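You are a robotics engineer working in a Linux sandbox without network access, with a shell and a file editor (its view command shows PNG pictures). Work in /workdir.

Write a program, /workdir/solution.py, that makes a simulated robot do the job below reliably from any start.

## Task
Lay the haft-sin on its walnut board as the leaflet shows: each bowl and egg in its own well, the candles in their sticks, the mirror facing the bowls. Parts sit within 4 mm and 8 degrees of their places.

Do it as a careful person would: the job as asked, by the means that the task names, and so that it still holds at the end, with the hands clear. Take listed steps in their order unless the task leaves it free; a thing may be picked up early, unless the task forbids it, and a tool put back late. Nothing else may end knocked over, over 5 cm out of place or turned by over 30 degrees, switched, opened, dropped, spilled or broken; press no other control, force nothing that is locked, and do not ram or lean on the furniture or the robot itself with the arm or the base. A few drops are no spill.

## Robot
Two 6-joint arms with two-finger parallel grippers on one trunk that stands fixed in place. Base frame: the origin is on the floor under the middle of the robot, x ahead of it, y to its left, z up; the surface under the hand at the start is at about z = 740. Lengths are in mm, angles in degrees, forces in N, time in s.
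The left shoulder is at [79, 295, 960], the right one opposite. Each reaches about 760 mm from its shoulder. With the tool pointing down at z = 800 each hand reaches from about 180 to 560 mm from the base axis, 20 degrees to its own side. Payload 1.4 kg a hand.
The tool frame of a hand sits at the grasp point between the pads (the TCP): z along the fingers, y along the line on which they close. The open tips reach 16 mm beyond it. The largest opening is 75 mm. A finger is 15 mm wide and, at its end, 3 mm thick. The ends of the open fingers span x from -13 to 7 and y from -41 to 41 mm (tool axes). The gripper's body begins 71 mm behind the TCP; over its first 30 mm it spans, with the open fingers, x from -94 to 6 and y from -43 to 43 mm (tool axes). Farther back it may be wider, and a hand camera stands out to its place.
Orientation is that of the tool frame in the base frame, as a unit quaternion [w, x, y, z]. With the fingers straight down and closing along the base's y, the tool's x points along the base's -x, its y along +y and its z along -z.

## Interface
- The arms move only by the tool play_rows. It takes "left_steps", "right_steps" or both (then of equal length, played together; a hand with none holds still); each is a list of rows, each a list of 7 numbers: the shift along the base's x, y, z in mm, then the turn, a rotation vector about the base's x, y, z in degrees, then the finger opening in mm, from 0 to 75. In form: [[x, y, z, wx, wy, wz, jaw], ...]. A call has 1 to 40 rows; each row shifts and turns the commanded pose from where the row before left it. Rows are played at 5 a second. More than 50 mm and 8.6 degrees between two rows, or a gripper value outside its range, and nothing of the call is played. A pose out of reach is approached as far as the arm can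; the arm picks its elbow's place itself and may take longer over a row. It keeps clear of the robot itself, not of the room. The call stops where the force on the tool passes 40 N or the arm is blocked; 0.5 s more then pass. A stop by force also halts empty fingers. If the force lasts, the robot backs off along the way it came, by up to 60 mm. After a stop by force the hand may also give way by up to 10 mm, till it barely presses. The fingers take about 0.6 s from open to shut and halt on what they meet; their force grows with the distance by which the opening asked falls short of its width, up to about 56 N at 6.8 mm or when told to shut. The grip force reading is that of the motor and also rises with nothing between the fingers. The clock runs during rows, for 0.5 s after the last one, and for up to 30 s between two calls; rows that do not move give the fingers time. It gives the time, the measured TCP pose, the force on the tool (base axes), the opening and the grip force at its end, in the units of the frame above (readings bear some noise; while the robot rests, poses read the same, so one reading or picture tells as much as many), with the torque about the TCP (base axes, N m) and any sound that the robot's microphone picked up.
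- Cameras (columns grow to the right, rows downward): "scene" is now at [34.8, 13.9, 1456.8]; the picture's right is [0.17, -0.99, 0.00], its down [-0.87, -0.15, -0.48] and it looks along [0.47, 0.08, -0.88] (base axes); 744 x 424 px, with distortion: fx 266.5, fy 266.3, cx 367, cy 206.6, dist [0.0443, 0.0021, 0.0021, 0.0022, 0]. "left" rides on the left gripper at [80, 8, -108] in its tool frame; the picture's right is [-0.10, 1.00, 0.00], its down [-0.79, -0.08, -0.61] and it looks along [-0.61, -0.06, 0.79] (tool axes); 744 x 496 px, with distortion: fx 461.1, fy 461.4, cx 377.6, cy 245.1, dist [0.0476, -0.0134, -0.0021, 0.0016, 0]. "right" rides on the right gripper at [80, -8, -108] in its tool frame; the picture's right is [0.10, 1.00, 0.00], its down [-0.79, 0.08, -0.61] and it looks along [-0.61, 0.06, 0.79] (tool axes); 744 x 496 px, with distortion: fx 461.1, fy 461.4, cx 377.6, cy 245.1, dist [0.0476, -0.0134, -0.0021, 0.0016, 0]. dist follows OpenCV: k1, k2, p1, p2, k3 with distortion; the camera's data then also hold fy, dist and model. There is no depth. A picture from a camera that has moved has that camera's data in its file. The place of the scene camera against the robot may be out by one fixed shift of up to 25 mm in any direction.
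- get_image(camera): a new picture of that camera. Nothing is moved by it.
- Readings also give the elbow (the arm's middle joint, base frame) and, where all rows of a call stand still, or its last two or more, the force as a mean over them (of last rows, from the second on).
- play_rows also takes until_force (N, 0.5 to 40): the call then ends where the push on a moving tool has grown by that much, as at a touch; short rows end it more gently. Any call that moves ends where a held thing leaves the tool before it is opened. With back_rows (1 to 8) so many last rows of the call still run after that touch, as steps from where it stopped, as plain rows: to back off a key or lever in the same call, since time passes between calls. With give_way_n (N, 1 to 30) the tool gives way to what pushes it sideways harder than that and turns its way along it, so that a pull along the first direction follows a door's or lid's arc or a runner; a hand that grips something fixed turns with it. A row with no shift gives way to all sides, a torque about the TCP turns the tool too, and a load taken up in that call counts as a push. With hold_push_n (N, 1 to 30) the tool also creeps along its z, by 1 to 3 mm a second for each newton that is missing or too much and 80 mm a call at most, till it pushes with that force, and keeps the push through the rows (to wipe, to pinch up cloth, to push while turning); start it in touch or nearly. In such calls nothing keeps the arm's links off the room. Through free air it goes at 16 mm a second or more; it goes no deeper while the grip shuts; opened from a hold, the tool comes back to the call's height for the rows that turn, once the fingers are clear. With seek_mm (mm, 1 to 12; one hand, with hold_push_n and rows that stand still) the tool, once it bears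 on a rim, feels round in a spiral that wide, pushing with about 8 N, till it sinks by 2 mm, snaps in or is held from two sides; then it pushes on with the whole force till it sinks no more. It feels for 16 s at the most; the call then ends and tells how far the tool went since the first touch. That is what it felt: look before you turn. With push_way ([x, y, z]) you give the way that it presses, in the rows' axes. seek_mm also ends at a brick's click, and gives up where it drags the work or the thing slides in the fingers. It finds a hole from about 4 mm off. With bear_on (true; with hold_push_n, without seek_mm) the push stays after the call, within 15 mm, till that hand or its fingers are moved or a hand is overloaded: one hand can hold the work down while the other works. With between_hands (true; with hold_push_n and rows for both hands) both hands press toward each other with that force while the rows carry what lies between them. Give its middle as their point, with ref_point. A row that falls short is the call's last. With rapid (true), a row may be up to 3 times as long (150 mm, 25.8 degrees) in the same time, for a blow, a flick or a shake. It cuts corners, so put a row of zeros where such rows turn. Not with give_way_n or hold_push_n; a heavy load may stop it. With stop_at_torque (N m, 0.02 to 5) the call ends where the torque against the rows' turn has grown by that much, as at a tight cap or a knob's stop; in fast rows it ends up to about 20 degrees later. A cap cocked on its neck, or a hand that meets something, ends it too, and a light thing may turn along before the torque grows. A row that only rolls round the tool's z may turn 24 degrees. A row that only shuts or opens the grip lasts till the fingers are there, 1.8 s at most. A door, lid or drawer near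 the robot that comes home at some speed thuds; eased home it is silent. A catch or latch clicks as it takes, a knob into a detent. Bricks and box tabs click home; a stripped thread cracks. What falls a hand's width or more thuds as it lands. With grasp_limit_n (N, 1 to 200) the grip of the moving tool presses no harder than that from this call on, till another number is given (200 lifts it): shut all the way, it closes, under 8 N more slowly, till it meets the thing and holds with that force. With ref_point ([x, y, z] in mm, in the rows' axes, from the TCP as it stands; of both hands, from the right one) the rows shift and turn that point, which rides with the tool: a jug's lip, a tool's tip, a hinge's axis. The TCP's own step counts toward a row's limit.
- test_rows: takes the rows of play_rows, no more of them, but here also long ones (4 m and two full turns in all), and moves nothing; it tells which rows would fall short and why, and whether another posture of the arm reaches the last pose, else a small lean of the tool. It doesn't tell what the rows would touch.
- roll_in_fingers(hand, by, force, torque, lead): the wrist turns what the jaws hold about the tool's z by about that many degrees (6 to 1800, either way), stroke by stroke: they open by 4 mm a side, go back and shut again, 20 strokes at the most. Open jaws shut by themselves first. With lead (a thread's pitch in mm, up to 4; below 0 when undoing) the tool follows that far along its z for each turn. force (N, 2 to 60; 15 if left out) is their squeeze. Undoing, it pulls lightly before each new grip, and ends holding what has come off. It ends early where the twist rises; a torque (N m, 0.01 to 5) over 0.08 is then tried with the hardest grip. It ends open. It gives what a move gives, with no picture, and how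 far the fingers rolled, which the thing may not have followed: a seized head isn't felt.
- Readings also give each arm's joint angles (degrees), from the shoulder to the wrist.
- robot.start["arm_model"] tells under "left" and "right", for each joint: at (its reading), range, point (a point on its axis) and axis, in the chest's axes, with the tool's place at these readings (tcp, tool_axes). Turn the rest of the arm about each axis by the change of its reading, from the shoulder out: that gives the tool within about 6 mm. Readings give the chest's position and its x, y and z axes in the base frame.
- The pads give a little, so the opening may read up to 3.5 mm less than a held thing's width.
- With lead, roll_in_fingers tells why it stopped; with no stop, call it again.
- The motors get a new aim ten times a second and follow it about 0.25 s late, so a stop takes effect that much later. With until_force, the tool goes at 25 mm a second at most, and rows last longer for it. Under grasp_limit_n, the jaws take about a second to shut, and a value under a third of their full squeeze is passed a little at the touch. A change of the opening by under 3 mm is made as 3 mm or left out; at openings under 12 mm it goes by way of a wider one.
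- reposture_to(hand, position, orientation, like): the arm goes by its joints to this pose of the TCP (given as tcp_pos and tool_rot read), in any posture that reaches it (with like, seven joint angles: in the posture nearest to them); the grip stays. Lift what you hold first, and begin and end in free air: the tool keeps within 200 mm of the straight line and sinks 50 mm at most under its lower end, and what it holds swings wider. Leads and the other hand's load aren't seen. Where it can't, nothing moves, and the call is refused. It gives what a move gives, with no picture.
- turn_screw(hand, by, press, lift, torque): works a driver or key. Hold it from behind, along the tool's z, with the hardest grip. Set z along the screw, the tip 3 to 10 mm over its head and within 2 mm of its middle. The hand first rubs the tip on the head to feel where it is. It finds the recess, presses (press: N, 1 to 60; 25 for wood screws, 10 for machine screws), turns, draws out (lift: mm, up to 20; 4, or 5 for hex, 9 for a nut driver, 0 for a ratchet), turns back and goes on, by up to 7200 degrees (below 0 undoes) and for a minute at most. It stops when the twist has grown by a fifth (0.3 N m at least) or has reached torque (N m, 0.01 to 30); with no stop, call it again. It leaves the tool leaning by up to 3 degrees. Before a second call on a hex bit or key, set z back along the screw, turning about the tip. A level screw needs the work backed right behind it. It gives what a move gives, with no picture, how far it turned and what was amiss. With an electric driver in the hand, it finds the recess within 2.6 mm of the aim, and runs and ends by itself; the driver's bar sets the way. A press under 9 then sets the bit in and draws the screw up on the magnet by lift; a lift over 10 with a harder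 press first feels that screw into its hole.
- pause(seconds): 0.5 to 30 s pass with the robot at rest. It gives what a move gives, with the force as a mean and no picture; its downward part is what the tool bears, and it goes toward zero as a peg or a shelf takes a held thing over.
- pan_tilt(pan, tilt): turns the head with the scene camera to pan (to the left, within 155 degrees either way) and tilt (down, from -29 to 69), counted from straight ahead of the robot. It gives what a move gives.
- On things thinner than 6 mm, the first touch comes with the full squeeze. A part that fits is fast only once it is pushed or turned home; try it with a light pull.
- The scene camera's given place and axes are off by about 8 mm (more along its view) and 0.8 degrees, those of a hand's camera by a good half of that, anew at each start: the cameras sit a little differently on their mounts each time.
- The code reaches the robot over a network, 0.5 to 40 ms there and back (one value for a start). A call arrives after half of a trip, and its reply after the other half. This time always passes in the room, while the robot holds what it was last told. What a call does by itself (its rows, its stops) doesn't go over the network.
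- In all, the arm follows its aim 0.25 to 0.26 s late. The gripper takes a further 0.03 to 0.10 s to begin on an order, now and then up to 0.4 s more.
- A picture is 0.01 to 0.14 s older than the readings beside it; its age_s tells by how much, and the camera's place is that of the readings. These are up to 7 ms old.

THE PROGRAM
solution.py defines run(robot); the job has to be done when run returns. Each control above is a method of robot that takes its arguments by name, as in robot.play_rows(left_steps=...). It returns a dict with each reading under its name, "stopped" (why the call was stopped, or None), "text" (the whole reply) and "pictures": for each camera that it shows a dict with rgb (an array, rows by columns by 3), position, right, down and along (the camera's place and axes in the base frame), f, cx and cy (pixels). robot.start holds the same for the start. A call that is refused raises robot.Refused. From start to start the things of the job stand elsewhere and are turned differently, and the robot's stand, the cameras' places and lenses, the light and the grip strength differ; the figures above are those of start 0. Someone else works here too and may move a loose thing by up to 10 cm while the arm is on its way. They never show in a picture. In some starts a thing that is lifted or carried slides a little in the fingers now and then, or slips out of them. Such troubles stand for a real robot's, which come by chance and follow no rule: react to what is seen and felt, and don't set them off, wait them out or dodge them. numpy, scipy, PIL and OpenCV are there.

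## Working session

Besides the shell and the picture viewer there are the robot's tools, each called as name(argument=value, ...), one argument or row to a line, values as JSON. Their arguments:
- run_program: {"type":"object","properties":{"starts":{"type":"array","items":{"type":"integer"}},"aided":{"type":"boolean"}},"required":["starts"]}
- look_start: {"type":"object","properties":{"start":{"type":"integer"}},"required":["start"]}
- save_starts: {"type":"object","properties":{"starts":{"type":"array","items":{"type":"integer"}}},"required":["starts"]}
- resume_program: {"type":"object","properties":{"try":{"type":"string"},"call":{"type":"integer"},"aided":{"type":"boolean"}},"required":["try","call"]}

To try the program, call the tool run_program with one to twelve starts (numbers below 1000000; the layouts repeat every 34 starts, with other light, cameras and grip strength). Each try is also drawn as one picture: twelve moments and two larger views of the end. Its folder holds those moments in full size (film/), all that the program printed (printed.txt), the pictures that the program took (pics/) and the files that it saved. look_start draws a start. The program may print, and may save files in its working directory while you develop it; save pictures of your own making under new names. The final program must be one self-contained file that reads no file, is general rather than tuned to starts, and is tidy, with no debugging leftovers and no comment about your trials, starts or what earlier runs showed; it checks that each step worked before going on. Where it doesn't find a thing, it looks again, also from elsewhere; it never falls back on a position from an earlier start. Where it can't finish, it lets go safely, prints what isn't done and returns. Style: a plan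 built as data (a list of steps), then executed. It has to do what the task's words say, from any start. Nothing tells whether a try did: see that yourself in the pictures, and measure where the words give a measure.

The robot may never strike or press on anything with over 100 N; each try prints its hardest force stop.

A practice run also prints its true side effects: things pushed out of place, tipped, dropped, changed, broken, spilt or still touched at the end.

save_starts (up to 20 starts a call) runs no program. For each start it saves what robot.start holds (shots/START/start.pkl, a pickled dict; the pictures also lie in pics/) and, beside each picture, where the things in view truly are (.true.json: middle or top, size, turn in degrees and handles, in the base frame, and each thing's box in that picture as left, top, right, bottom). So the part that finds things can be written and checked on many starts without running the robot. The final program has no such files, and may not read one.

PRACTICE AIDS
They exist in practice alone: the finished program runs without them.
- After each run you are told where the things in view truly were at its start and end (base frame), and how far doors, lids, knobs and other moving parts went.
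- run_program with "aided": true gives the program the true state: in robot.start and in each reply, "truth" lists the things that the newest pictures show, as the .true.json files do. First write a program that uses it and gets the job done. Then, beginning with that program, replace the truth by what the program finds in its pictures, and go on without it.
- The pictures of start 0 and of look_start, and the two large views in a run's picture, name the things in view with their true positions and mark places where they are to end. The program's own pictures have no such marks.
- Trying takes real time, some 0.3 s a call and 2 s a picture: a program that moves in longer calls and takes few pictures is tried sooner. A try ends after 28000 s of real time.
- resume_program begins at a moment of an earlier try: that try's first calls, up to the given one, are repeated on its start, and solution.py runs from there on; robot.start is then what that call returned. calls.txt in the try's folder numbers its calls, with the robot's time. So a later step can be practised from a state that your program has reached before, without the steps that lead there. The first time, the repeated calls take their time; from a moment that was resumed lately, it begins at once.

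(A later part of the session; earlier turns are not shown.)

```bash
cd /workdir && cat src/e_fit.py src/f_table.py src/g_find.py
```

```text
# ---------------------------------------------------------------- fitting shapes to pictures

def outline(view, shape, pose, others):
    """The shape's contour where the picture can show it: points (own frame), pixels and normals."""
    points, tangents = shape.contour(pose.local(view.pose.p))
    uv, normal = view.edge_marks(view.pose.inv() @ pose, points, tangents, 0 * tangents)
    chosen = np.nonzero(view.inside(uv))[0]
    chosen = chosen[np.unique(np.round(uv[chosen] / 2.5), axis=0, return_index=True)[1]]
    chosen = chosen[~view.hides(pose(points[chosen]), others)]
    return points[chosen], uv[chosen], normal[chosen]


def slide(view, uv, normal, reach):
    """The shift within `reach` pixels at which a contour lies best on edges, and how well (0 to 1)."""
    maps, score = view.edge_maps, np.zeros((2 * reach + 1,) * 2, np.float32)
    ways = np.round(np.arctan2(normal[:, 1], normal[:, 0]) / np.pi * len(maps)).astype(int) % len(maps)
    for way, (u, v) in zip(ways, np.round(uv).astype(int) + MARGIN):
        score += maps[way, v - reach:v + reach + 1, u - reach:u + reach + 1]
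    shifts = square(reach)
    score = score.ravel() / (len(uv) + 30) * (1 - 0.1 * (shifts ** 2).sum(1) / reach ** 2)
    return shifts[score.argmax()], score.max()


def sweep(views, shape, pose, shifts, others):
    """Of all these shifts of a pose, the one at which the shape's contour lies best on edges, and how well (0 to 1)."""
    total, count = np.zeros(len(shifts)), 5
    for view in views:
        points, _, normal = outline(view, shape, pose, others)
        total += view.edge_strength(view.project(pose(points[::2]) + shifts[:, None]), normal[::2]).sum(1)
        count += len(points[::2])
    return pose.moved(shifts[total.argmax()]), total.max() / count


def snap(view, uv, normal, reach):
    """Offsets of the nearest clear edges along the normals, and their strength."""
    offsets = np.arange(-reach - 3, reach + 3.1, 0.5)
    slope = gaussian_filter1d(view.profiles(view.colours, uv, normal, offsets), 1.4, axis=1, order=1)
    response = 2 * norm(slope, axis=-1)[:, 5:-5]
    offsets = offsets[5:-5]
    crest = np.pad((response[:, 1:-1] >= response[:, :-2]) & (response[:, 1:-1] >= response[:, 2:]), ((0, 0), (1, 1)))
    merit = crest * np.tanh(response / 14) * np.exp(-0.7 * (offsets / reach) ** 2)
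    near = np.abs(offsets - offsets[merit.argmax(1)][:, None]) < 0.6
    return peaks(np.where(near, response, 0) * (merit.max(1) > 0)[:, None], offsets)


def fit_shape(views, shape, prior, prior_cov, others, reach=8, start=None):
    """Fit a shape's pose to pictures, searching `reach` pixels in the first; gives the pose and the share of edges found."""
    pose, share, view = start or prior, 0.0, views[0]
    points, uv, normal = outline(view, shape, pose, others)
    if len(points) < 15:
        return pose, share
    if reach:
        found = (uv + slide(view, uv, normal, reach)[0])[::4]
        pose, _ = adjust(pose, lambda p: (view.project(p(points[::4])) - found).ravel(), prior, prior_cov, 3.0, 5.0)
    for reach in (4, 2.5, 2):
        matches, count = [], 0
        for view in views:
            points, uv, normal = outline(view, shape, pose, others)
            if len(points):
                shift, strength = snap(view, uv, normal, reach)
                good, count = strength > 4, count + len(points)
                matches.append((view, points[good], (uv + normal * shift[:, None])[good], normal[good]))
        if sum(len(match[1]) for match in matches) < 10:
            return pose, 0.0

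        def misses(p):
            return np.concatenate([((v.project(p(x)) - found) * n).sum(1) for v, x, found, n in matches])

        pose, _ = adjust(pose, misses, prior, prior_cov, 1.5, 0.7)
        share = (np.abs(misses(pose)) < 1.1).sum() / count
    return pose, share


def measure(view, shape, prior, prior_cov, others, reach, start=None):
    """Fit a shape to one picture. A fit may catch on the wrong one of two close edges, so a poor one is tried again."""
    fits = [fit_shape([view], shape, prior, prior_cov, others, reach, start)]
    for step in (-1.5, 1.5) if fits[0][1] < 0.88 else ():
        fits.append(fit_shape([view], shape, prior, prior_cov, others, 0, fits[0][0].moved(step * view.pose.R[:, 1])))
    best = max(fits, key=lambda fit: fit[1])
    return best if best[1] > fits[0][1] + 0.04 else fits[0]


def best_fit(views, shape, poses, shifts, cov, others):
    """Try all these poses with all these shifts and fit from the most promising; gives what fit_shape gives."""
    trials = sorted((sweep(views, shape, pose, shifts, others) for pose in poses), key=lambda trial: -trial[1])
    return max((fit_shape(views, shape, pose, cov, others, 0) for pose, _ in trials[:3]), key=lambda fit: fit[1])


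def leaning_fit(view, shape, pose, reach, others, upright_fit):
    """If a shape that leans explains the picture clearly better than a poor upright fit, that fit; else the upright one."""
    if upright_fit[1] > 0.75:
        return upright_fit
    base = Pose.upright(pose.p, pose.yaw)
    poses = [base @ Pose(R=turn(angle * DEG * way)) for angle in range(2, 17, 2) for way in ring(1, 0, 12)]
    poses = [tipped.raised(pose.p[2] - tipped(shape.points)[:, 2].min()) for tipped in poses]
    fit = best_fit([view], shape, poses, level_shifts(reach), standing(2, 3, 2, 1), others)
    return fit if fit[1] > upright_fit[1] + 0.08 else upright_fit


def lattice(*axes):
    """All shifts that are made of whole steps along these axes, each given as a step and the most steps either way."""
    counts = np.meshgrid(*[np.arange(-most, most + 1) for _, most in axes])
    return sum(count.reshape(-1, 1) * np.asarray(step) for count, (step, _) in zip(counts, axes))


def level_shifts(reach):
    return lattice(((reach / 8, 0, 0), 8), ((0, reach / 8, 0), 8))


def standing(shift, yaw=0.01, tilt=0.01, height=0.3):
    """Covariance of a thing that stands on a known level."""
    return np.diag(np.array([shift, shift, height, tilt * DEG, tilt * DEG, yaw * DEG]) ** 2)


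def gripped(tool, pose, shift, angle):
    """Covariance of a held part that may have slid and swung between the pads by so many mm and degrees."""
    carry = np.kron(np.eye(2), tool.R)
    carry[:3, 3:] = -skew(pose.p - tool.p) @ tool.R
    return carry @ np.diag(np.array([shift, 0.6, shift, 0.7 * DEG, angle * DEG, 0.7 * DEG]) ** 2) @ carry.T


# ---------------------------------------------------------------- what stands where

HELD_IN_HOLDERS = ("candle", "mirror")
# The parts that aren't round, and the sides on which they can lie, as turns about their own axis.
ROLLS = {"foot": (0, 90), "mirror": (0, 180)}


class Part:
    """A thing of the set, or a holder, with its pose and the seat that it is in."""

    def __init__(self, kind, pose, merit=1.0):
        self.kind, self.shape, self.pose, self.merit = kind, SHAPES[kind], pose, merit
        self.seat, self.failed_legs = None, []

    @property
    def middle(self):
        return self.pose(self.shape.middle)

    def is_loose(self):
        return self.seat is None or self.seat.name == "stopover"

    def doubt(self, shift, yaw, tilt, height):
        """Covariance of its pose at rest, for a fit; one that leans or lies is less certain."""
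        if self.pose.tilt > 6 * DEG:
            return standing(shift, 5, 5, 2)
        return standing(shift, yaw if self.kind in ROLLS else 0.01, tilt, height)


class Seat:
    """A place for a part: `offset` from the board or from another part, `depth` under the rim."""

    def __init__(self, name, base, offset, depth):
        self.name, self.base, self.offset, self.depth = name, base, offset, depth

    def on(self, base_pose):
        return Pose(base_pose(self.offset.p), turn(UP * base_pose.yaw) @ self.offset.R)

    @property
    def pose(self):
        return self.on(self.base.pose)


class Table:
    """The board and the things round it, as obstacles and as covers in pictures."""

    def __init__(self, pose):
        self.pose, self.parts, self.holders, self.vacated = pose, [], [], []

    def add(self, part):
        self.parts.append(part)
        if part.kind in HELD_IN_HOLDERS and part.pose.tilt < 20 * DEG and not self.holder_of(part):
            self.holders.append(Part(part.kind + " holder", part.pose))

    def without(self, parts):
        table = copy(self)
        table.parts = [part for part in self.parts if part not in parts]
        return table

    def things(self, *ignored):
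        return [thing for thing in self.parts + self.holders if thing not in ignored]

    def part_in(self, name):
        return next((part for part in self.parts if part.seat and part.seat.name == name), None)

    def holder_of(self, part):
        return next((holder for holder in self.holders if norm(holder.pose.p - part.pose.p) < 5), None)

    def resting_place(self, part):
        """The seat to which a part can be put back."""
        holder = self.holder_of(part)
        if holder:
            return Seat("stopover", holder, Pose(), holder.shape.height)
        return part.seat or Seat("stopover", self, self.pose.inv() @ part.pose, 0)

    def board_spots(self):
        return [self.pose @ Pose((x, y, 0)) for x in (-72, -38) for y in (0, 80, -80)]

    def roomy_spots(self, part):
        """The few spots on the board or the trays that have most room round them."""
        others = self.obstacles(part)
        return sorted(self.vacated + self.board_spots(), key=lambda spot: -norm(others - spot.p, axis=1).min(initial=150))[:5]

    def stopovers(self, part, poses):
        """Seats at those of these poses where a part can be left free for a while."""
        obstacles = self.obstacles(part)
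        return [Seat("stopover", self, self.pose.inv() @ pose, 0) for pose in poses
                if (part.kind != "mirror" or pose.tilt > 45 * DEG) and self.load_clearance(part.shape, pose.raised(20), obstacles) > 10]

    def move(self, part, pose):
        """Note a part's new pose; its holder goes with it."""
        holder = self.holder_of(part)
        if holder and pose.tilt < 20 * DEG:
            holder.pose = Pose.upright(pose.p, pose.yaw)
        part.pose = pose

    def shift(self, pose):
        """Note the board's new pose; what is seated goes with it."""
        self.pose = Pose.upright([*pose.p[:2], BOARD_Z], pose.yaw)
        for part in 2 * [part for part in self.parts if part.seat and part.pose.p[2] > TRAY_Z + 5]:
            part.pose = part.seat.pose

    def grounded(self, xy):
        """Points on the board or on the trays' level."""
        on_board = (np.abs((xy - self.pose.p[:2]) @ self.pose.R[:2, :2]) < BOARD_HALF).all(-1, keepdims=True)
        return np.concatenate([xy, np.where(on_board, BOARD_Z, TRAY_Z)], -1)

    def covers(self, *ignored):
        return self.things(*ignored) + [Part("board", self.pose)]

    def obstacles(self, *ignored):
        return np.vstack([np.zeros((0, 3))] + [thing.pose(thing.shape.skin) for thing in self.things(*ignored)])

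    def headroom(self, points, floor=TRAY_Z + 4):
        """Least distance of points from the trays, the board, the leaflet behind it and the robot's platform and shoulders."""
        x, y, z = self.pose.local(points).T
        board = np.maximum.reduce([np.abs(x) - BOARD_HALF[0], np.abs(y) - BOARD_HALF[1], z])
        leaflet = np.maximum.reduce([240 - x, np.abs(y) - 260, z - 260])
        x, y, z = points.T
        platform, shoulders = np.maximum(x - 168, z - 875), np.hypot(x - 70, np.abs(y) - 295) - 60
        return min(board.min(), leaflet.min(), platform.min(), shoulders.min(), z.min() - floor)

    def clearance(self, tool, opening, obstacles):
        """Least distance (up to 40 mm) of the hand from everything."""
        return min(hand_distance(tool, opening, obstacles), self.headroom(tool(hand_points(opening))))

    def load_clearance(self, shape, pose, obstacles):
        local = pose.local(obstacles)
        local = local[norm(local[:, :2], axis=1) < shape.radius + 40]
        return min(shape.envelope.distance(local).min(initial=40), self.headroom(pose(shape.envelope.points)))

    def relief(self, points, berth, *ignored):
        """How high the ground and the things rise within `berth` mm of each of these points."""
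        def cells(xy):
            return tuple(np.moveaxis(np.clip(np.round((xy[..., :2] - [0, -900]) / 4).astype(int), 0, [249, 449]), -1, 0))

        ground = self.grounded(np.moveaxis(np.mgrid[0:1000:4.0, -900:900:4.0], 0, -1))
        heights, tops = np.float32(ground[..., 2]), self.obstacles(*ignored)
        heights[(ground[..., 0] < 168)] = 875
        heights[self.pose.local(ground)[..., 0] > 240] = 1100
        np.maximum.at(heights, cells(tops), tops[:, 2])
        return cv2.dilate(heights, cv2.getStructuringElement(cv2.MORPH_ELLIPSE, (berth // 4 * 2 + 1,) * 2))[cells(points)]


# ---------------------------------------------------------------- finding parts

# Colours as ranges of log(red / green) and log(green / blue).
COLOURS = {"teal": (-0.9, -0.12, -0.2, 0.22), "red": (0.8, 1.6, -0.05, 0.35), "pink": (0.4, 0.9, -0.4, -0.05),
           "yellow": (0.0, 0.35, 0.85, 1.8), "brass": (-0.05, 0.65, 0.55, 2.0)}
# What the bowls hold, as those two values and half the log of the brightness.
CONTENTS = {"garlic": (0.03, 0.08, 2.76), "sumac": (0.48, -0.07, 2.49), "coins": (0.12, 0.61, 2.73),
            "senjed": (0.57, 0.49, 2.66), "apple": (0.94, 0.36, 2.63), "sprouts": (-0.48, 0.86, 2.3), "samanu": (0.27, 0.2, 2.54)}
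# For each sort of part: its colour, points that show it, and the turns in which to try its outline.
SIGNS = {"bowl": ("teal", ring(25.5, 32, 12), [0]),
         "pink egg": ("pink", np.r_[ring(13, 34, 6), ring(9, 52, 6)], [0]),
         "yellow egg": ("yellow", np.r_[ring(13, 34, 6), ring(9, 52, 6)], [0]),
         "candle": ("red", np.linspace([0, 0, 22], [0, 0, 78], 12), [0]),
         "stick": ("brass", np.r_[ring(15, 4, 5), ring(9, 60, 5), [[0, 0, 25], [0, 0, 38]]], [0]),
         "foot": ("brass", np.r_[ring(13, 4, 6), ring(9, 20, 6)], range(-90, 90, 10)),
         "mirror": ("brass", np.r_[arch(0, 26, 20, 111)[::4], ring(26, 40, 4)[1::2], ring(26, 60, 4)[1::2]], range(-40, 41, 10))}


def tints(rgb):
    light = np.log(rgb + 15)
    return np.stack([light[..., 0] - light[..., 1], light[..., 1] - light[..., 2], light.max(-1) / 2], -1)


def showing(view, points):
    """Pixels of points, and whether they are near enough and not behind the fingers."""
    uv = view.project(points)
    return uv, view.inside(uv) & (view.at(view.finger_mask, uv) == 0) & (norm(points - view.pose.p, axis=-1) < 620)


def colour_map(table, views, colour, probes, centre, span, known):
    """Ground points within `span` of a point, and how well the pictures agree on a colour at these probes from each."""
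    low, high = np.reshape(COLOURS[colour], (2, 2)).T
    cells = table.grounded(np.moveaxis(np.mgrid[-span[0]:span[0]:5.0, -span[1]:span[1]:5.0], 0, -1) + centre[:2])
    hits, looks = np.zeros(cells.shape[:2]), np.full(cells.shape[:2], 0.6 * len(probes))
    for view in views:
        tint = tints(view.colours)[..., :2]
        match = cv2.blur(np.clip(0.5 + np.minimum(tint - low, high - tint).min(-1) / 0.12, 0, 1), (3, 3))
        near = view.inside(view.project(cells), -60)
        uv, shown = showing(view, cells[near][:, None] + probes)
        shown &= view.at(view.cover(known, 2), uv) == 0
        hits[near] += (view.at(match, uv) * shown).sum(1)
        looks[near] += shown.sum(1)
    return cells, hits / looks


def summits(cells, score, least):
    """Scores and places of the local maxima, the best first."""
    tops = (score == cv2.dilate(score, np.ones((9, 9)))) & (score > least)
    return sorted(zip(score[tops], cells[tops]), key=lambda spot: -spot[0])


def contents_match(views, pose, kind):
    """How well (0 to 1) what a bowl holds has this kind's colour."""
    if kind not in BOWLS:
        return 1
    samples = []
    for view in views:
        uv, shown = showing(view, pose(np.r_[ring(15, 37, 12), ring(9, 41, 6)]))
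        samples.append(view.at(view.colours, uv[shown]))
    return np.exp(-(norm(tints(np.median(np.vstack(samples), axis=0)) - CONTENTS[kind]) / 0.5) ** 2)


def best_views(views, shape, pose):
    """The few views that show most of a part, from near and from above."""
    points = pose(shape.envelope.points)
    worth = np.array([showing(view, points)[1].mean() ** 3 * unit(view.pose.p - pose.p)[2] ** 3 / norm(view.pose.p - pose.p)
                      for view in views])
    return [views[k] for k in np.argsort(-worth)[:4] if worth[k] > 0.1 * worth.max()]


def is_free(kind, point, things):
    """Whether a part can have its middle at a point without being inside one of these things."""
    return all(norm((thing.middle - point)[:2]) > 0.6 * (min(thing.shape.radius, 20) + min(SHAPES[kind].radius, 20)) for thing in things)


def standing_candidates(table, views, sort, kinds, centre, span, known):
    """Merit, kind and pose of what may be upright parts of one sort."""
    colour, probes, turns = SIGNS[sort]
    spots = summits(*colour_map(table, views, colour, probes, centre, span, known), 0.2)
    for hue, spot in [s for s in spots if is_free(kinds[0], s[1], known)][:len(kinds) + 5]:
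        near = best_views(views, SHAPES[kinds[0]], Pose(spot))
        match = {kind: contents_match(near, Pose(spot), kind) for kind in kinds}
        pose, share = best_fit(near, SHAPES[max(match, key=match.get)],
                               [Pose.upright(spot, table.pose.yaw + yaw * DEG) for yaw in turns],
                               level_shifts(12), standing(3, 6 if len(turns) > 1 else 0.01, 0.01, 2), known)
        note("candidate", sort, pose - table.pose, hue, share, max(match.values()))  # dbg
        for kind in kinds:
            yield share * min(1, hue + 0.5) * match[kind], kind, Pose.upright(table.grounded(pose.p[:2]), pose.yaw)


def fallen_candidates(table, views, sort, kinds, centre, span, known):
    """Merit, kind and pose of what may be parts of one sort that lean or lie."""
    shape, covers = SHAPES[kinds[0]], known + [Part("board", table.pose)]
    probes = ring(5, shape.laid(np.zeros(3), 0, 90 * DEG)(shape.middle)[2], 6)
    cells, hues = colour_map(table, views, SIGNS[sort][0], probes, centre, span, known)
    spots = summits(cells, cv2.GaussianBlur(hues, (0, 0), max(shape.height / 20, 2.5)), 0.08)
    for hue, spot in [s for s in spots if is_free(kinds[0], s[1], known)][:len(kinds) + 1]:
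        near = best_views(views, shape, Pose(spot))
        shifts = lattice((2.5 * unit(near[0].pose.p - spot), 8), (1.2 * near[0].pose.R[:, 0], 1), (1.2 * near[0].pose.R[:, 1], 1))
        for kind in kinds:
            poses = [SHAPES[kind].laid(spot, yaw * DEG, tilt * DEG, roll * DEG) for roll in ROLLS.get(kind, (0,))
                     for tilt in range(10, 181, 10) for yaw in np.arange(0, 360, 10 / max(np.sin(tilt * DEG), 0.3))]
            poses.sort(key=lambda pose: -slide(near[0], *outline(near[0], SHAPES[kind], pose, covers)[1:], 45)[1])
            poses = [fit_shape(near[:1], SHAPES[kind], pose, standing(15, 8, 8, 4), covers, 45)[0] for pose in poses[:15]]
            pose, share = best_fit(near, SHAPES[kind], poses, shifts, spread(4, 10), covers)
            match = contents_match(near, pose, kind) if pose.tilt < 50 * DEG else 1
            note("fallen", kind, pose - table.pose, hue, share, match, pose.tilt / DEG)  # dbg
            yield (share - 0.06) * match, kind, pose


def detect(table, views, wanted, centre, span, known, fallen):
    """Find as many of the wanted kinds as show within `span` of a point, apart from the things known."""
    candidates = []
    for sort in SIGNS:
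        kinds = [kind for kind in wanted if kind == sort or (sort == "bowl" and kind in BOWLS)]
        for source in (standing_candidates, fallen_candidates)[:1 + fallen] if kinds else ():
            candidates += source(table, views, sort, kinds, centre, span, known)
    found, wanted = [], list(wanted)
    for merit, kind, pose in sorted(candidates, key=lambda candidate: -candidate[0]):
        if merit > 0.44 and kind in wanted and is_free(kind, pose(SHAPES[kind].middle), found + known):
            found.append(Part(kind, pose, merit))
            wanted.remove(kind)
    return found
```

```bash
cd /workdir && cat src/h_plan.py
```

```text
# ---------------------------------------------------------------- choosing arms and grips

# A grip: the width between the pads, its height on the part, how far toward the fingertips it lies, the headings
# that it allows in the part's frame (None for a round part), its cost, and how wide the fingers open for it.
Grip = namedtuple("Grip", "width height depth headings cost spare", defaults=(None, 0, 20))
GRIPS = {**{kind: [Grip(54, 28, 6)] for kind in BOWLS}, "pink egg": [Grip(38.5, 36, 4)], "yellow egg": [Grip(38.5, 36, 4)],
         "stick": [Grip(26.6, 57, 4)], "candle": [Grip(16, 48, 3), Grip(16, 65, 7, None, 2)],
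         "foot": [Grip(49.6, 20.5, 10, (0, 180)), Grip(23.6, 20.5, 10, (90, -90), 2)],
         "mirror": [Grip(57, 58, 2, (0,)), Grip(57, 71, 6, (0,), 2)]}
# Further grips for parts that lie low or close by something.
FALLEN_GRIPS = {**{kind: [Grip(54, 28, 11, None, 4, 9)] for kind in BOWLS},
                **{kind: [Grip(38.5, 36, 10, None, 3, 10), Grip(37, 36, 21, None, 30, 8)] for kind in ("pink egg", "yellow egg")},
                "stick": [Grip(26.6, 57, 10, None, 2, 12)], "candle": [Grip(16, 55, 13, None, 2, 14), Grip(16, 55, 16, None, 8, 10)],
                "foot": [Grip(49.6, 16, 12, (0, 180), 4, 12), Grip(55, 4, 8, (0, 180), 6, 14), Grip(32, 4, 8, (90, -90), 6, 14)],
                "mirror": [Grip(57, 58, 17, (0,), 4, 14), Grip(57, 58, 19, (0,), 10, 14)]}
PITCHES = np.arange(-180, 180, 5) * DEG
APPROACH = 70.0
Leg = namedtuple("Leg", "cost arm grip pitch pick_heading seat place_heading", defaults=[None] * 6)


def spare_opening(grip):
    return min(OPEN, grip.width + grip.spare)


def grasp_pose(part_pose, grip, pitch, heading):
    """The tool's pose for a grip at a pitch and heading in the part's own frame."""
    axes = tool_axes(pitch, heading)
    return part_pose @ Pose(grip.height * UP - axes @ [-4.5, 0, grip.depth], axes)


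def backed(tool, distance):
    return tool @ Pose((0, 0, -distance))


def comings(tool):
    """Poses that the hand passes as it comes to a grasp."""
    return [backed(tool, distance) for distance in (0, 20, 45, APPROACH)]


def goings(tool):
    """Poses that the hand passes as it lifts a part."""
    return [tool.raised(height) for height in (20, 45, 75)]


class Stances:
    """The ways in which an arm can have its hand round a part at a pose, for each pitch in the part's frame.

    Where the work must be `exact`, a stretched arm, which is hard to steer, and a view from straight above cost more."""

    def __init__(self, table, arm, part, pose, grip, exact):
        self.table, self.part, self.pose, self.grip, self.known = table, part, pose, grip, {}
        bearing = arm.bearing(pose.p)
        self.headings = np.array(grip.headings) * DEG if grip.headings else \
            np.arange(-180, 180, 10) * DEG + (bearing - pose.yaw) * (pose.tilt < 5 * DEG)
        R = pose.R @ tool_axes(PITCHES[:, None], self.headings)
        p = pose(grip.height * UP) - R @ [-4.5, 0, grip.depth]
        angles = np.array([arm.solve(p + shift, R) for shift in (0, 30 * UP, -APPROACH * R[..., 2])])
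        room, elbow = arm.room(angles).min(0), np.nan_to_num(angles[0, ..., 2]) / DEG
        swing = wrap(np.arctan2(-R[..., 0, 1], R[..., 1, 1]) - bearing) / DEG
        pitch, slant = np.arctan2(-R[..., 2, 0], -R[..., 2, 2]) / DEG, np.arcsin(R[..., 2, 1].clip(-1, 1)) / DEG
        self.strain = 0.1 * np.maximum(14 - room, 0) ** 2 + (0.07 if exact else 0.02) * np.maximum(62 - elbow, 0) ** 2 \
            + (swing / 35) ** 2 + 0.5 * ((pitch - 15) / 15) ** 2 + (slant / 12) ** 2 + 6 * (pitch < -11) * (1 + exact)
        self.strain[(room < 2) | (np.abs(swing) > 111) | (np.abs(pitch - 10) > 61) | (np.abs(slant) > 35)] = np.inf
        self.bounds = self.strain.min(1)

    @cached_property
    def surroundings(self):
        own, others = self.pose(self.part.shape.skin), self.table.obstacles(self.part)
        return own, others[norm(others - self.pose.p, axis=1) < 330], min(own[:, 2].min(), TRAY_Z)

    def crowding(self, tool):
        """The cost of how near the hand comes to the ground, to the part itself and to its neighbours."""
        (own, others, floor), opening = self.surroundings, spare_opening(self.grip)
        hand = hand_points(opening)
        tips = self.table.headroom(tool(hand[hand[:, 2] >= -20]), floor)
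        body = min(self.table.headroom(passed(hand[hand[:, 2] < -20])) for passed in (tool, backed(tool, APPROACH + 5)))
        slack = tips > -0.5 and body > 2 and min(hand_distance(passed, opening, own) for passed in comings(tool))
        gap = slack > 2 and min(hand_distance(passed, opening, others) for passed in comings(tool) + goings(tool))
        if not gap > 1:
            return np.inf
        return max(10 - gap, 0) ** 2 + 0.6 * max(8 - min(slack + 0.5 * (20 - self.grip.spare), body), 0) ** 2 + max(3 - tips, 0) ** 2

    def best(self, k):
        """The least cost at the k-th pitch, and its heading."""
        if k not in self.known:
            self.known[k] = (np.inf, 0.0)
            for j in np.argsort(self.strain[k]):
                if self.strain[k, j] < self.known[k][0]:
                    cost = self.strain[k, j] + self.crowding(grasp_pose(self.pose, self.grip, PITCHES[k], self.headings[j]))
                    self.known[k] = min(self.known[k], (cost, self.headings[j]))
        return self.known[k]


class Router:
    """Finds by which arms, grips and stopovers a part can be brought to a seat."""

    def __init__(self, table, arms, part):
        self.table, self.arms, self.part, self.known = table, arms, part, {}

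    def stances(self, arm, pose, grip, exact):
        key = (arm.name, grip, exact, *np.round(np.r_[pose.p, pose.R.ravel()], 3))
            self.known[key] = Stances(self.table, arm, self.part, pose, grip, exact)

    def leg(self, source, seat, limit=np.inf):
        """The best arm and grip to take the part from a pose to a seat, if that costs less than a limit."""
        best, kind = Leg(limit), self.part.kind
        if self.table.load_clearance(self.part.shape, seat.pose.raised(22), self.table.obstacles(self.part)) < 4:
            return Leg(np.inf)
        for arm in [arm for arm in self.arms if min(arm.side * source.p[1], arm.side * seat.pose.p[1]) > -320]:
            for grip in GRIPS[kind] + (FALLEN_GRIPS[kind] if source.tilt > 25 * DEG else []):
                picks, places = self.stances(arm, source, grip, False), self.stances(arm, seat.pose, grip, seat.depth > 0)
                tolls = grip.cost + sum((6 * (np.abs(PITCHES - failed.pitch) < 7 * DEG) for failed in self.part.failed_legs
                                         if failed.arm is arm and failed.grip == grip), 0 * PITCHES)
                bounds = tolls + picks.bounds + places.bounds
                for k in np.argsort(bounds):
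                    if bounds[k] < best.cost and tolls[k] + picks.best(k)[0] + places.bounds[k] < best.cost:
                        (pick, pick_heading), (place, place_heading) = picks.best(k), places.best(k)
                        if tolls[k] + pick + place < best.cost:
                            best = Leg(tolls[k] + pick + place, arm, grip, PITCHES[k], pick_heading, seat, place_heading)
        return best if best.arm else Leg(np.inf)

    def laid_at(self, spots, tilt):
        """Stopovers at which the part leans or lies by so many degrees, whichever way."""
        rolls = (180,) if self.part.kind == "mirror" else ROLLS.get(self.part.kind, (0,))
        return self.table.stopovers(self.part, [self.part.shape.laid(spot.p, self.table.pose.yaw + yaw * DEG, tilt * DEG, roll * DEG)
                                                for spot in spots for yaw in range(0, 360, 45) for roll in rolls])

    def standing_at(self, spots):
        """Stopovers at which the part stands, or leans so little that it rights itself."""
        if self.part.kind in HELD_IN_HOLDERS:
            return [Seat("stopover", holder, Pose(), holder.shape.height) for holder in self.table.holders
                    if holder.kind.startswith(self.part.kind)]
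        return self.table.stopovers(self.part, spots) + self.laid_at(spots, 12)

    def route(self, seat):
        """The cost and first leg of the best route to a seat: directly or by a stopover.

        A fallen part may have to be stood up first, and before that be laid down so that it can be."""
        source, detour = self.part.pose, 60 if self.part.kind == "candle" else 12
        best = self.leg(source, seat)
        cost, plans = best.cost, [(stopover, [seat]) for stopover in self.table.stopovers(self.part, self.table.board_spots())]
        if source.tilt > 25 * DEG:
            spots = self.table.roomy_spots(self.part)
            plans += [(stopover, []) for stopover in self.standing_at(spots)]
            plans += [(stopover, [seat] + self.standing_at([spot])) for spot in spots for stopover in self.laid_at([spot], 90)]
        for stopover, sequels in plans:
            toll = 2 * detour + 12 if stopover.pose.tilt > 25 * DEG else detour if sequels else 25
            first = self.leg(source, stopover, cost - toll) if cost > toll else Leg(np.inf)
            for sequel in sequels or [None] if first.arm else ():
                total = toll + first.cost + (self.leg(stopover.pose, sequel, cost - toll - first.cost).cost if sequel else 0)
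                if total < cost:
                    cost, best = total, first
        return cost, best


def plan_clearing(table, arms, part, seat, cost):
    """If loose neighbours make a part's route dear: one of them and the leg that stands it out of the way."""
    neighbours = [p for p in table.parts if p is not part and p.is_loose() and p.kind not in HELD_IN_HOLDERS]
    ideal_cost, ideal = Router(table.without(neighbours), arms, part).route(seat)
    if not cost > ideal_cost + 10:
        return None
    tools = [grasp_pose(pose, ideal.grip, ideal.pitch, heading)
             for pose, heading in ((part.pose, ideal.pick_heading), (ideal.seat.pose, ideal.place_heading))]
    tools = [passed for tool in tools for passed in comings(tool) + goings(tool)]

    def gap(shape, pose):
        return min([hand_distance(tool, spare_opening(ideal.grip), pose(shape.skin)) for tool in tools]
                   + [norm((pose.p - seat.pose.p)[:2]) - shape.radius - part.shape.radius])

    for other in sorted(neighbours, key=lambda p: gap(p.shape, p.pose)):
        router = Router(table, arms, other)
        for stopover in table.stopovers(other, table.vacated + table.board_spots()) if gap(other.shape, other.pose) < 9 else ():
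            if gap(other.shape, stopover.pose) > 15:
                leg = router.leg(other.pose, stopover, 20 if cost < 80 else 80)
                if leg.arm:
                    return other, leg
    return None


def plan_move(table, arms, kind, seat):
    """The part to move next, and how, so that one of this kind comes into a seat."""
    routes = [(*Router(table, arms, part).route(seat), part) for part in table.parts if part.kind == kind and part.is_loose()]
    if not routes:
        raise Trouble(f"no {kind} has been found")
    cost, leg, part = min(routes, key=lambda route: route[0])
    clearing = plan_clearing(table, arms, part, seat, cost) if cost > 16 else None
    if not clearing and cost == np.inf:
        raise Trouble(f"the {kind} can't be reached")
    return clearing or (part, leg)


# ---------------------------------------------------------------- finding free ways

def vantage(table, arm, point, distance, pitch, swing):
    """A free, reachable tool pose that shows a point above the fingertips, about at this distance, pitch and swing."""
    obstacles = table.obstacles(arm.load)
    options = [(far, p, s) for far in (1, 1.12, 0.88, 1.3) for p in range(-30, 41, 5) for s in range(-75, 76, 15)]
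    for far, p, s in sorted(options, key=lambda o: (60 * (o[0] - 1)) ** 2 + o[1] ** 2 + (o[2] / 2) ** 2):
        axes = tool_axes((pitch + p) * DEG, arm.bearing(point) + (swing + s) * DEG)
        tool = Pose(point - axes @ (arm.camera_design.p + far * distance * np.array([-0.39, 0, 0.92])), axes)
        if arm.room(arm.solve(tool.p, axes)) > 6 and table.clearance(tool, OPEN, obstacles) > 28:
            return tool
    raise Trouble("there is no place to look from")


def cheapest_way(tolls, levels, first, last):
    """Cells of a grid, from the first to the last, along which the tolls for going and for climbing add up least."""
    number, links = np.arange(tolls.size).reshape(tolls.shape), []
    for shift in ((1, 0), (0, 1), (1, 1), (1, -1)):
        a, b = number[1:-1, 1:-1].ravel(), np.roll(number, shift, (0, 1))[1:-1, 1:-1].ravel()
        length = np.hypot(STRIDE * norm(shift), levels.flat[a] - levels.flat[b])
        links.append((length * (tolls.flat[a] + tolls.flat[b]), a, b))
    costs, a, b = np.hstack(links)
    before = dijkstra(coo_matrix((costs, (a.astype(int), b.astype(int))), (tolls.size,) * 2).tocsr(), False, number[first], True)[1]
    way = [number[last]]
    while before[way[-1]] >= 0:
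        way.append(before[way[-1]])
    return np.unravel_index(way[::-1], tolls.shape)


STRIDE = 15.0


def low_crossing(table, arm, start, goal):
    """Tool poses from over one pose to over another that take a load round the things between, close to the ground."""
    count = int(norm((goal.p - start.p)[:2]) / STRIDE) + 1
    ahead = (goal.p - start.p) * [1, 1, 0] / count
    i, j = np.mgrid[-7:count + 8, -12:13][..., None]
    places = start.p * [1, 1, 0] + i * ahead + j * STRIDE * unit(np.cross(UP, ahead))
    facing = tool_axes(0, np.arctan2(*(places - arm.root)[..., 1::-1].transpose(2, 0, 1)))
    gone, left = (norm((places - end.p)[..., :2], axis=-1) for end in (start, goal))
    first, last = (Rotation.from_matrix(tool_axes(0, arm.bearing(end.p)).T @ end.R).as_rotvec() for end in (start, goal))
    turns = first + (last - first) * (gone / (gone + left))[..., None]
    R = facing @ Rotation.from_rotvec(turns.reshape(-1, 3)).as_matrix().reshape(facing.shape)
    load = arm.hold(np.r_[arm.load.shape.skin[::3], arm.load.shape.envelope.points])
    body = np.r_[load, hand_points(arm.width)] @ R.swapaxes(-1, -2) + places[..., None, :]
    tight, wide = ((table.relief(body, berth, arm.load) - body[..., 2]).max(-1) + 14 for berth in (8, 20))
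    levels = np.where(np.minimum(gone, left) < 25, tight, wide)
    fall = levels + body[..., :len(load), 2].min(-1) - table.grounded(places[..., :2])[..., 2]
    x, y, _ = np.moveaxis(table.pose.local(places), -1, 0)
    astray = (np.abs(x - 15) > 135) | (np.abs(y) > 450) | (arm.room(arm.solve(places + levels[..., None] * UP, R)) < 4)
    way = cheapest_way(1 + fall / 20 + 40 * astray, levels, (7, 12), (count + 7, 12))
    places = np.c_[places[way][:, :2], maximum_filter1d(levels[way], 3)]
    places[0, 2], places[-1, 2] = max(places[0, 2], start.p[2]), max(places[-1, 2], goal.p[2])
    places[1:-1] = gaussian_filter1d(places, 0.7, axis=0, mode="nearest")[1:-1]
    return [Pose(*pose) for pose in zip(places, R[way])]


def possible_paths(table, arm, start, goal):
    """Ways to a tool pose, the lowest first, each as motor angles going up, and then across and down."""
    if arm.load and norm((goal.p - start.p)[:2]) > 3 * STRIDE:
        crossing = low_crossing(table, arm, start, goal)
        for extra in (0, 8):
            poses = [pose.raised(extra) for pose in crossing] + [goal]
            yield arm.line(poses[0]), np.vstack([arm.line(b, a) for a, b in zip(poses, poses[1:])])
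    for level in max(start.p[2], goal.p[2]) + np.arange(0, 220, 20):
        up, down = [q for q in arm.climb(start, level) if np.isfinite(q).all()] or [arm.q], arm.climb(goal, level)
        count = int(np.abs(down[-1] - up[-1]).max() / (2 * DEG)) + 2
        across, bulge = np.linspace(up[-1], down[-1], count), np.sin(np.linspace(0, np.pi, count))[:, None]
        for outward in (0, 1):
            yield np.array(up), np.r_[(across + outward * bulge * np.array([0, 14, -16, 2, 0, 0]) * DEG)[1:-1], down[::-1]]


def plan_path(table, arm, goal, opening):
    """Motor angles along a free way to a tool pose, and the clearance at each."""
    start, obstacles, best = arm.pose(), table.obstacles(arm.load), (-np.inf, None)
    if arm.room(arm.solve(goal.p, goal.R)) < 0:
        raise Trouble("a pose is out of reach")

    def gap(tool):
        load = table.load_clearance(arm.load.shape, tool @ arm.hold, obstacles) if arm.load else 40
        return min(table.clearance(tool, opening, obstacles), load)

    def needed(tool):
        away = min(norm(np.delete((tool - end) * [1, 1, 1, 100, 100, 100], 2)) for end in (start, goal))
        return min(8 if arm.load else 20, 3 + 0.3 * away)

    for up, onward in possible_paths(table, arm, start, goal):
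        margin = 1.0 if np.isfinite(up).all() and arm.room(onward).min() > 0 else -np.inf
        for q in onward:
            if margin > best[0]:
                tool = arm.pose(q)
                margin = min(margin, gap(tool) / needed(tool)) if norm((tool - goal) * [1, 1, 1, 100, 100, 100]) > 8 else margin
        if margin > best[0]:
            best = (margin, np.r_[up, onward])
        if margin >= 1:
            break
    if best[0] < 0.3:
        raise Trouble("there is no free way")
    return best[1], np.array([gap(arm.pose(q)) for q in best[1]])
```

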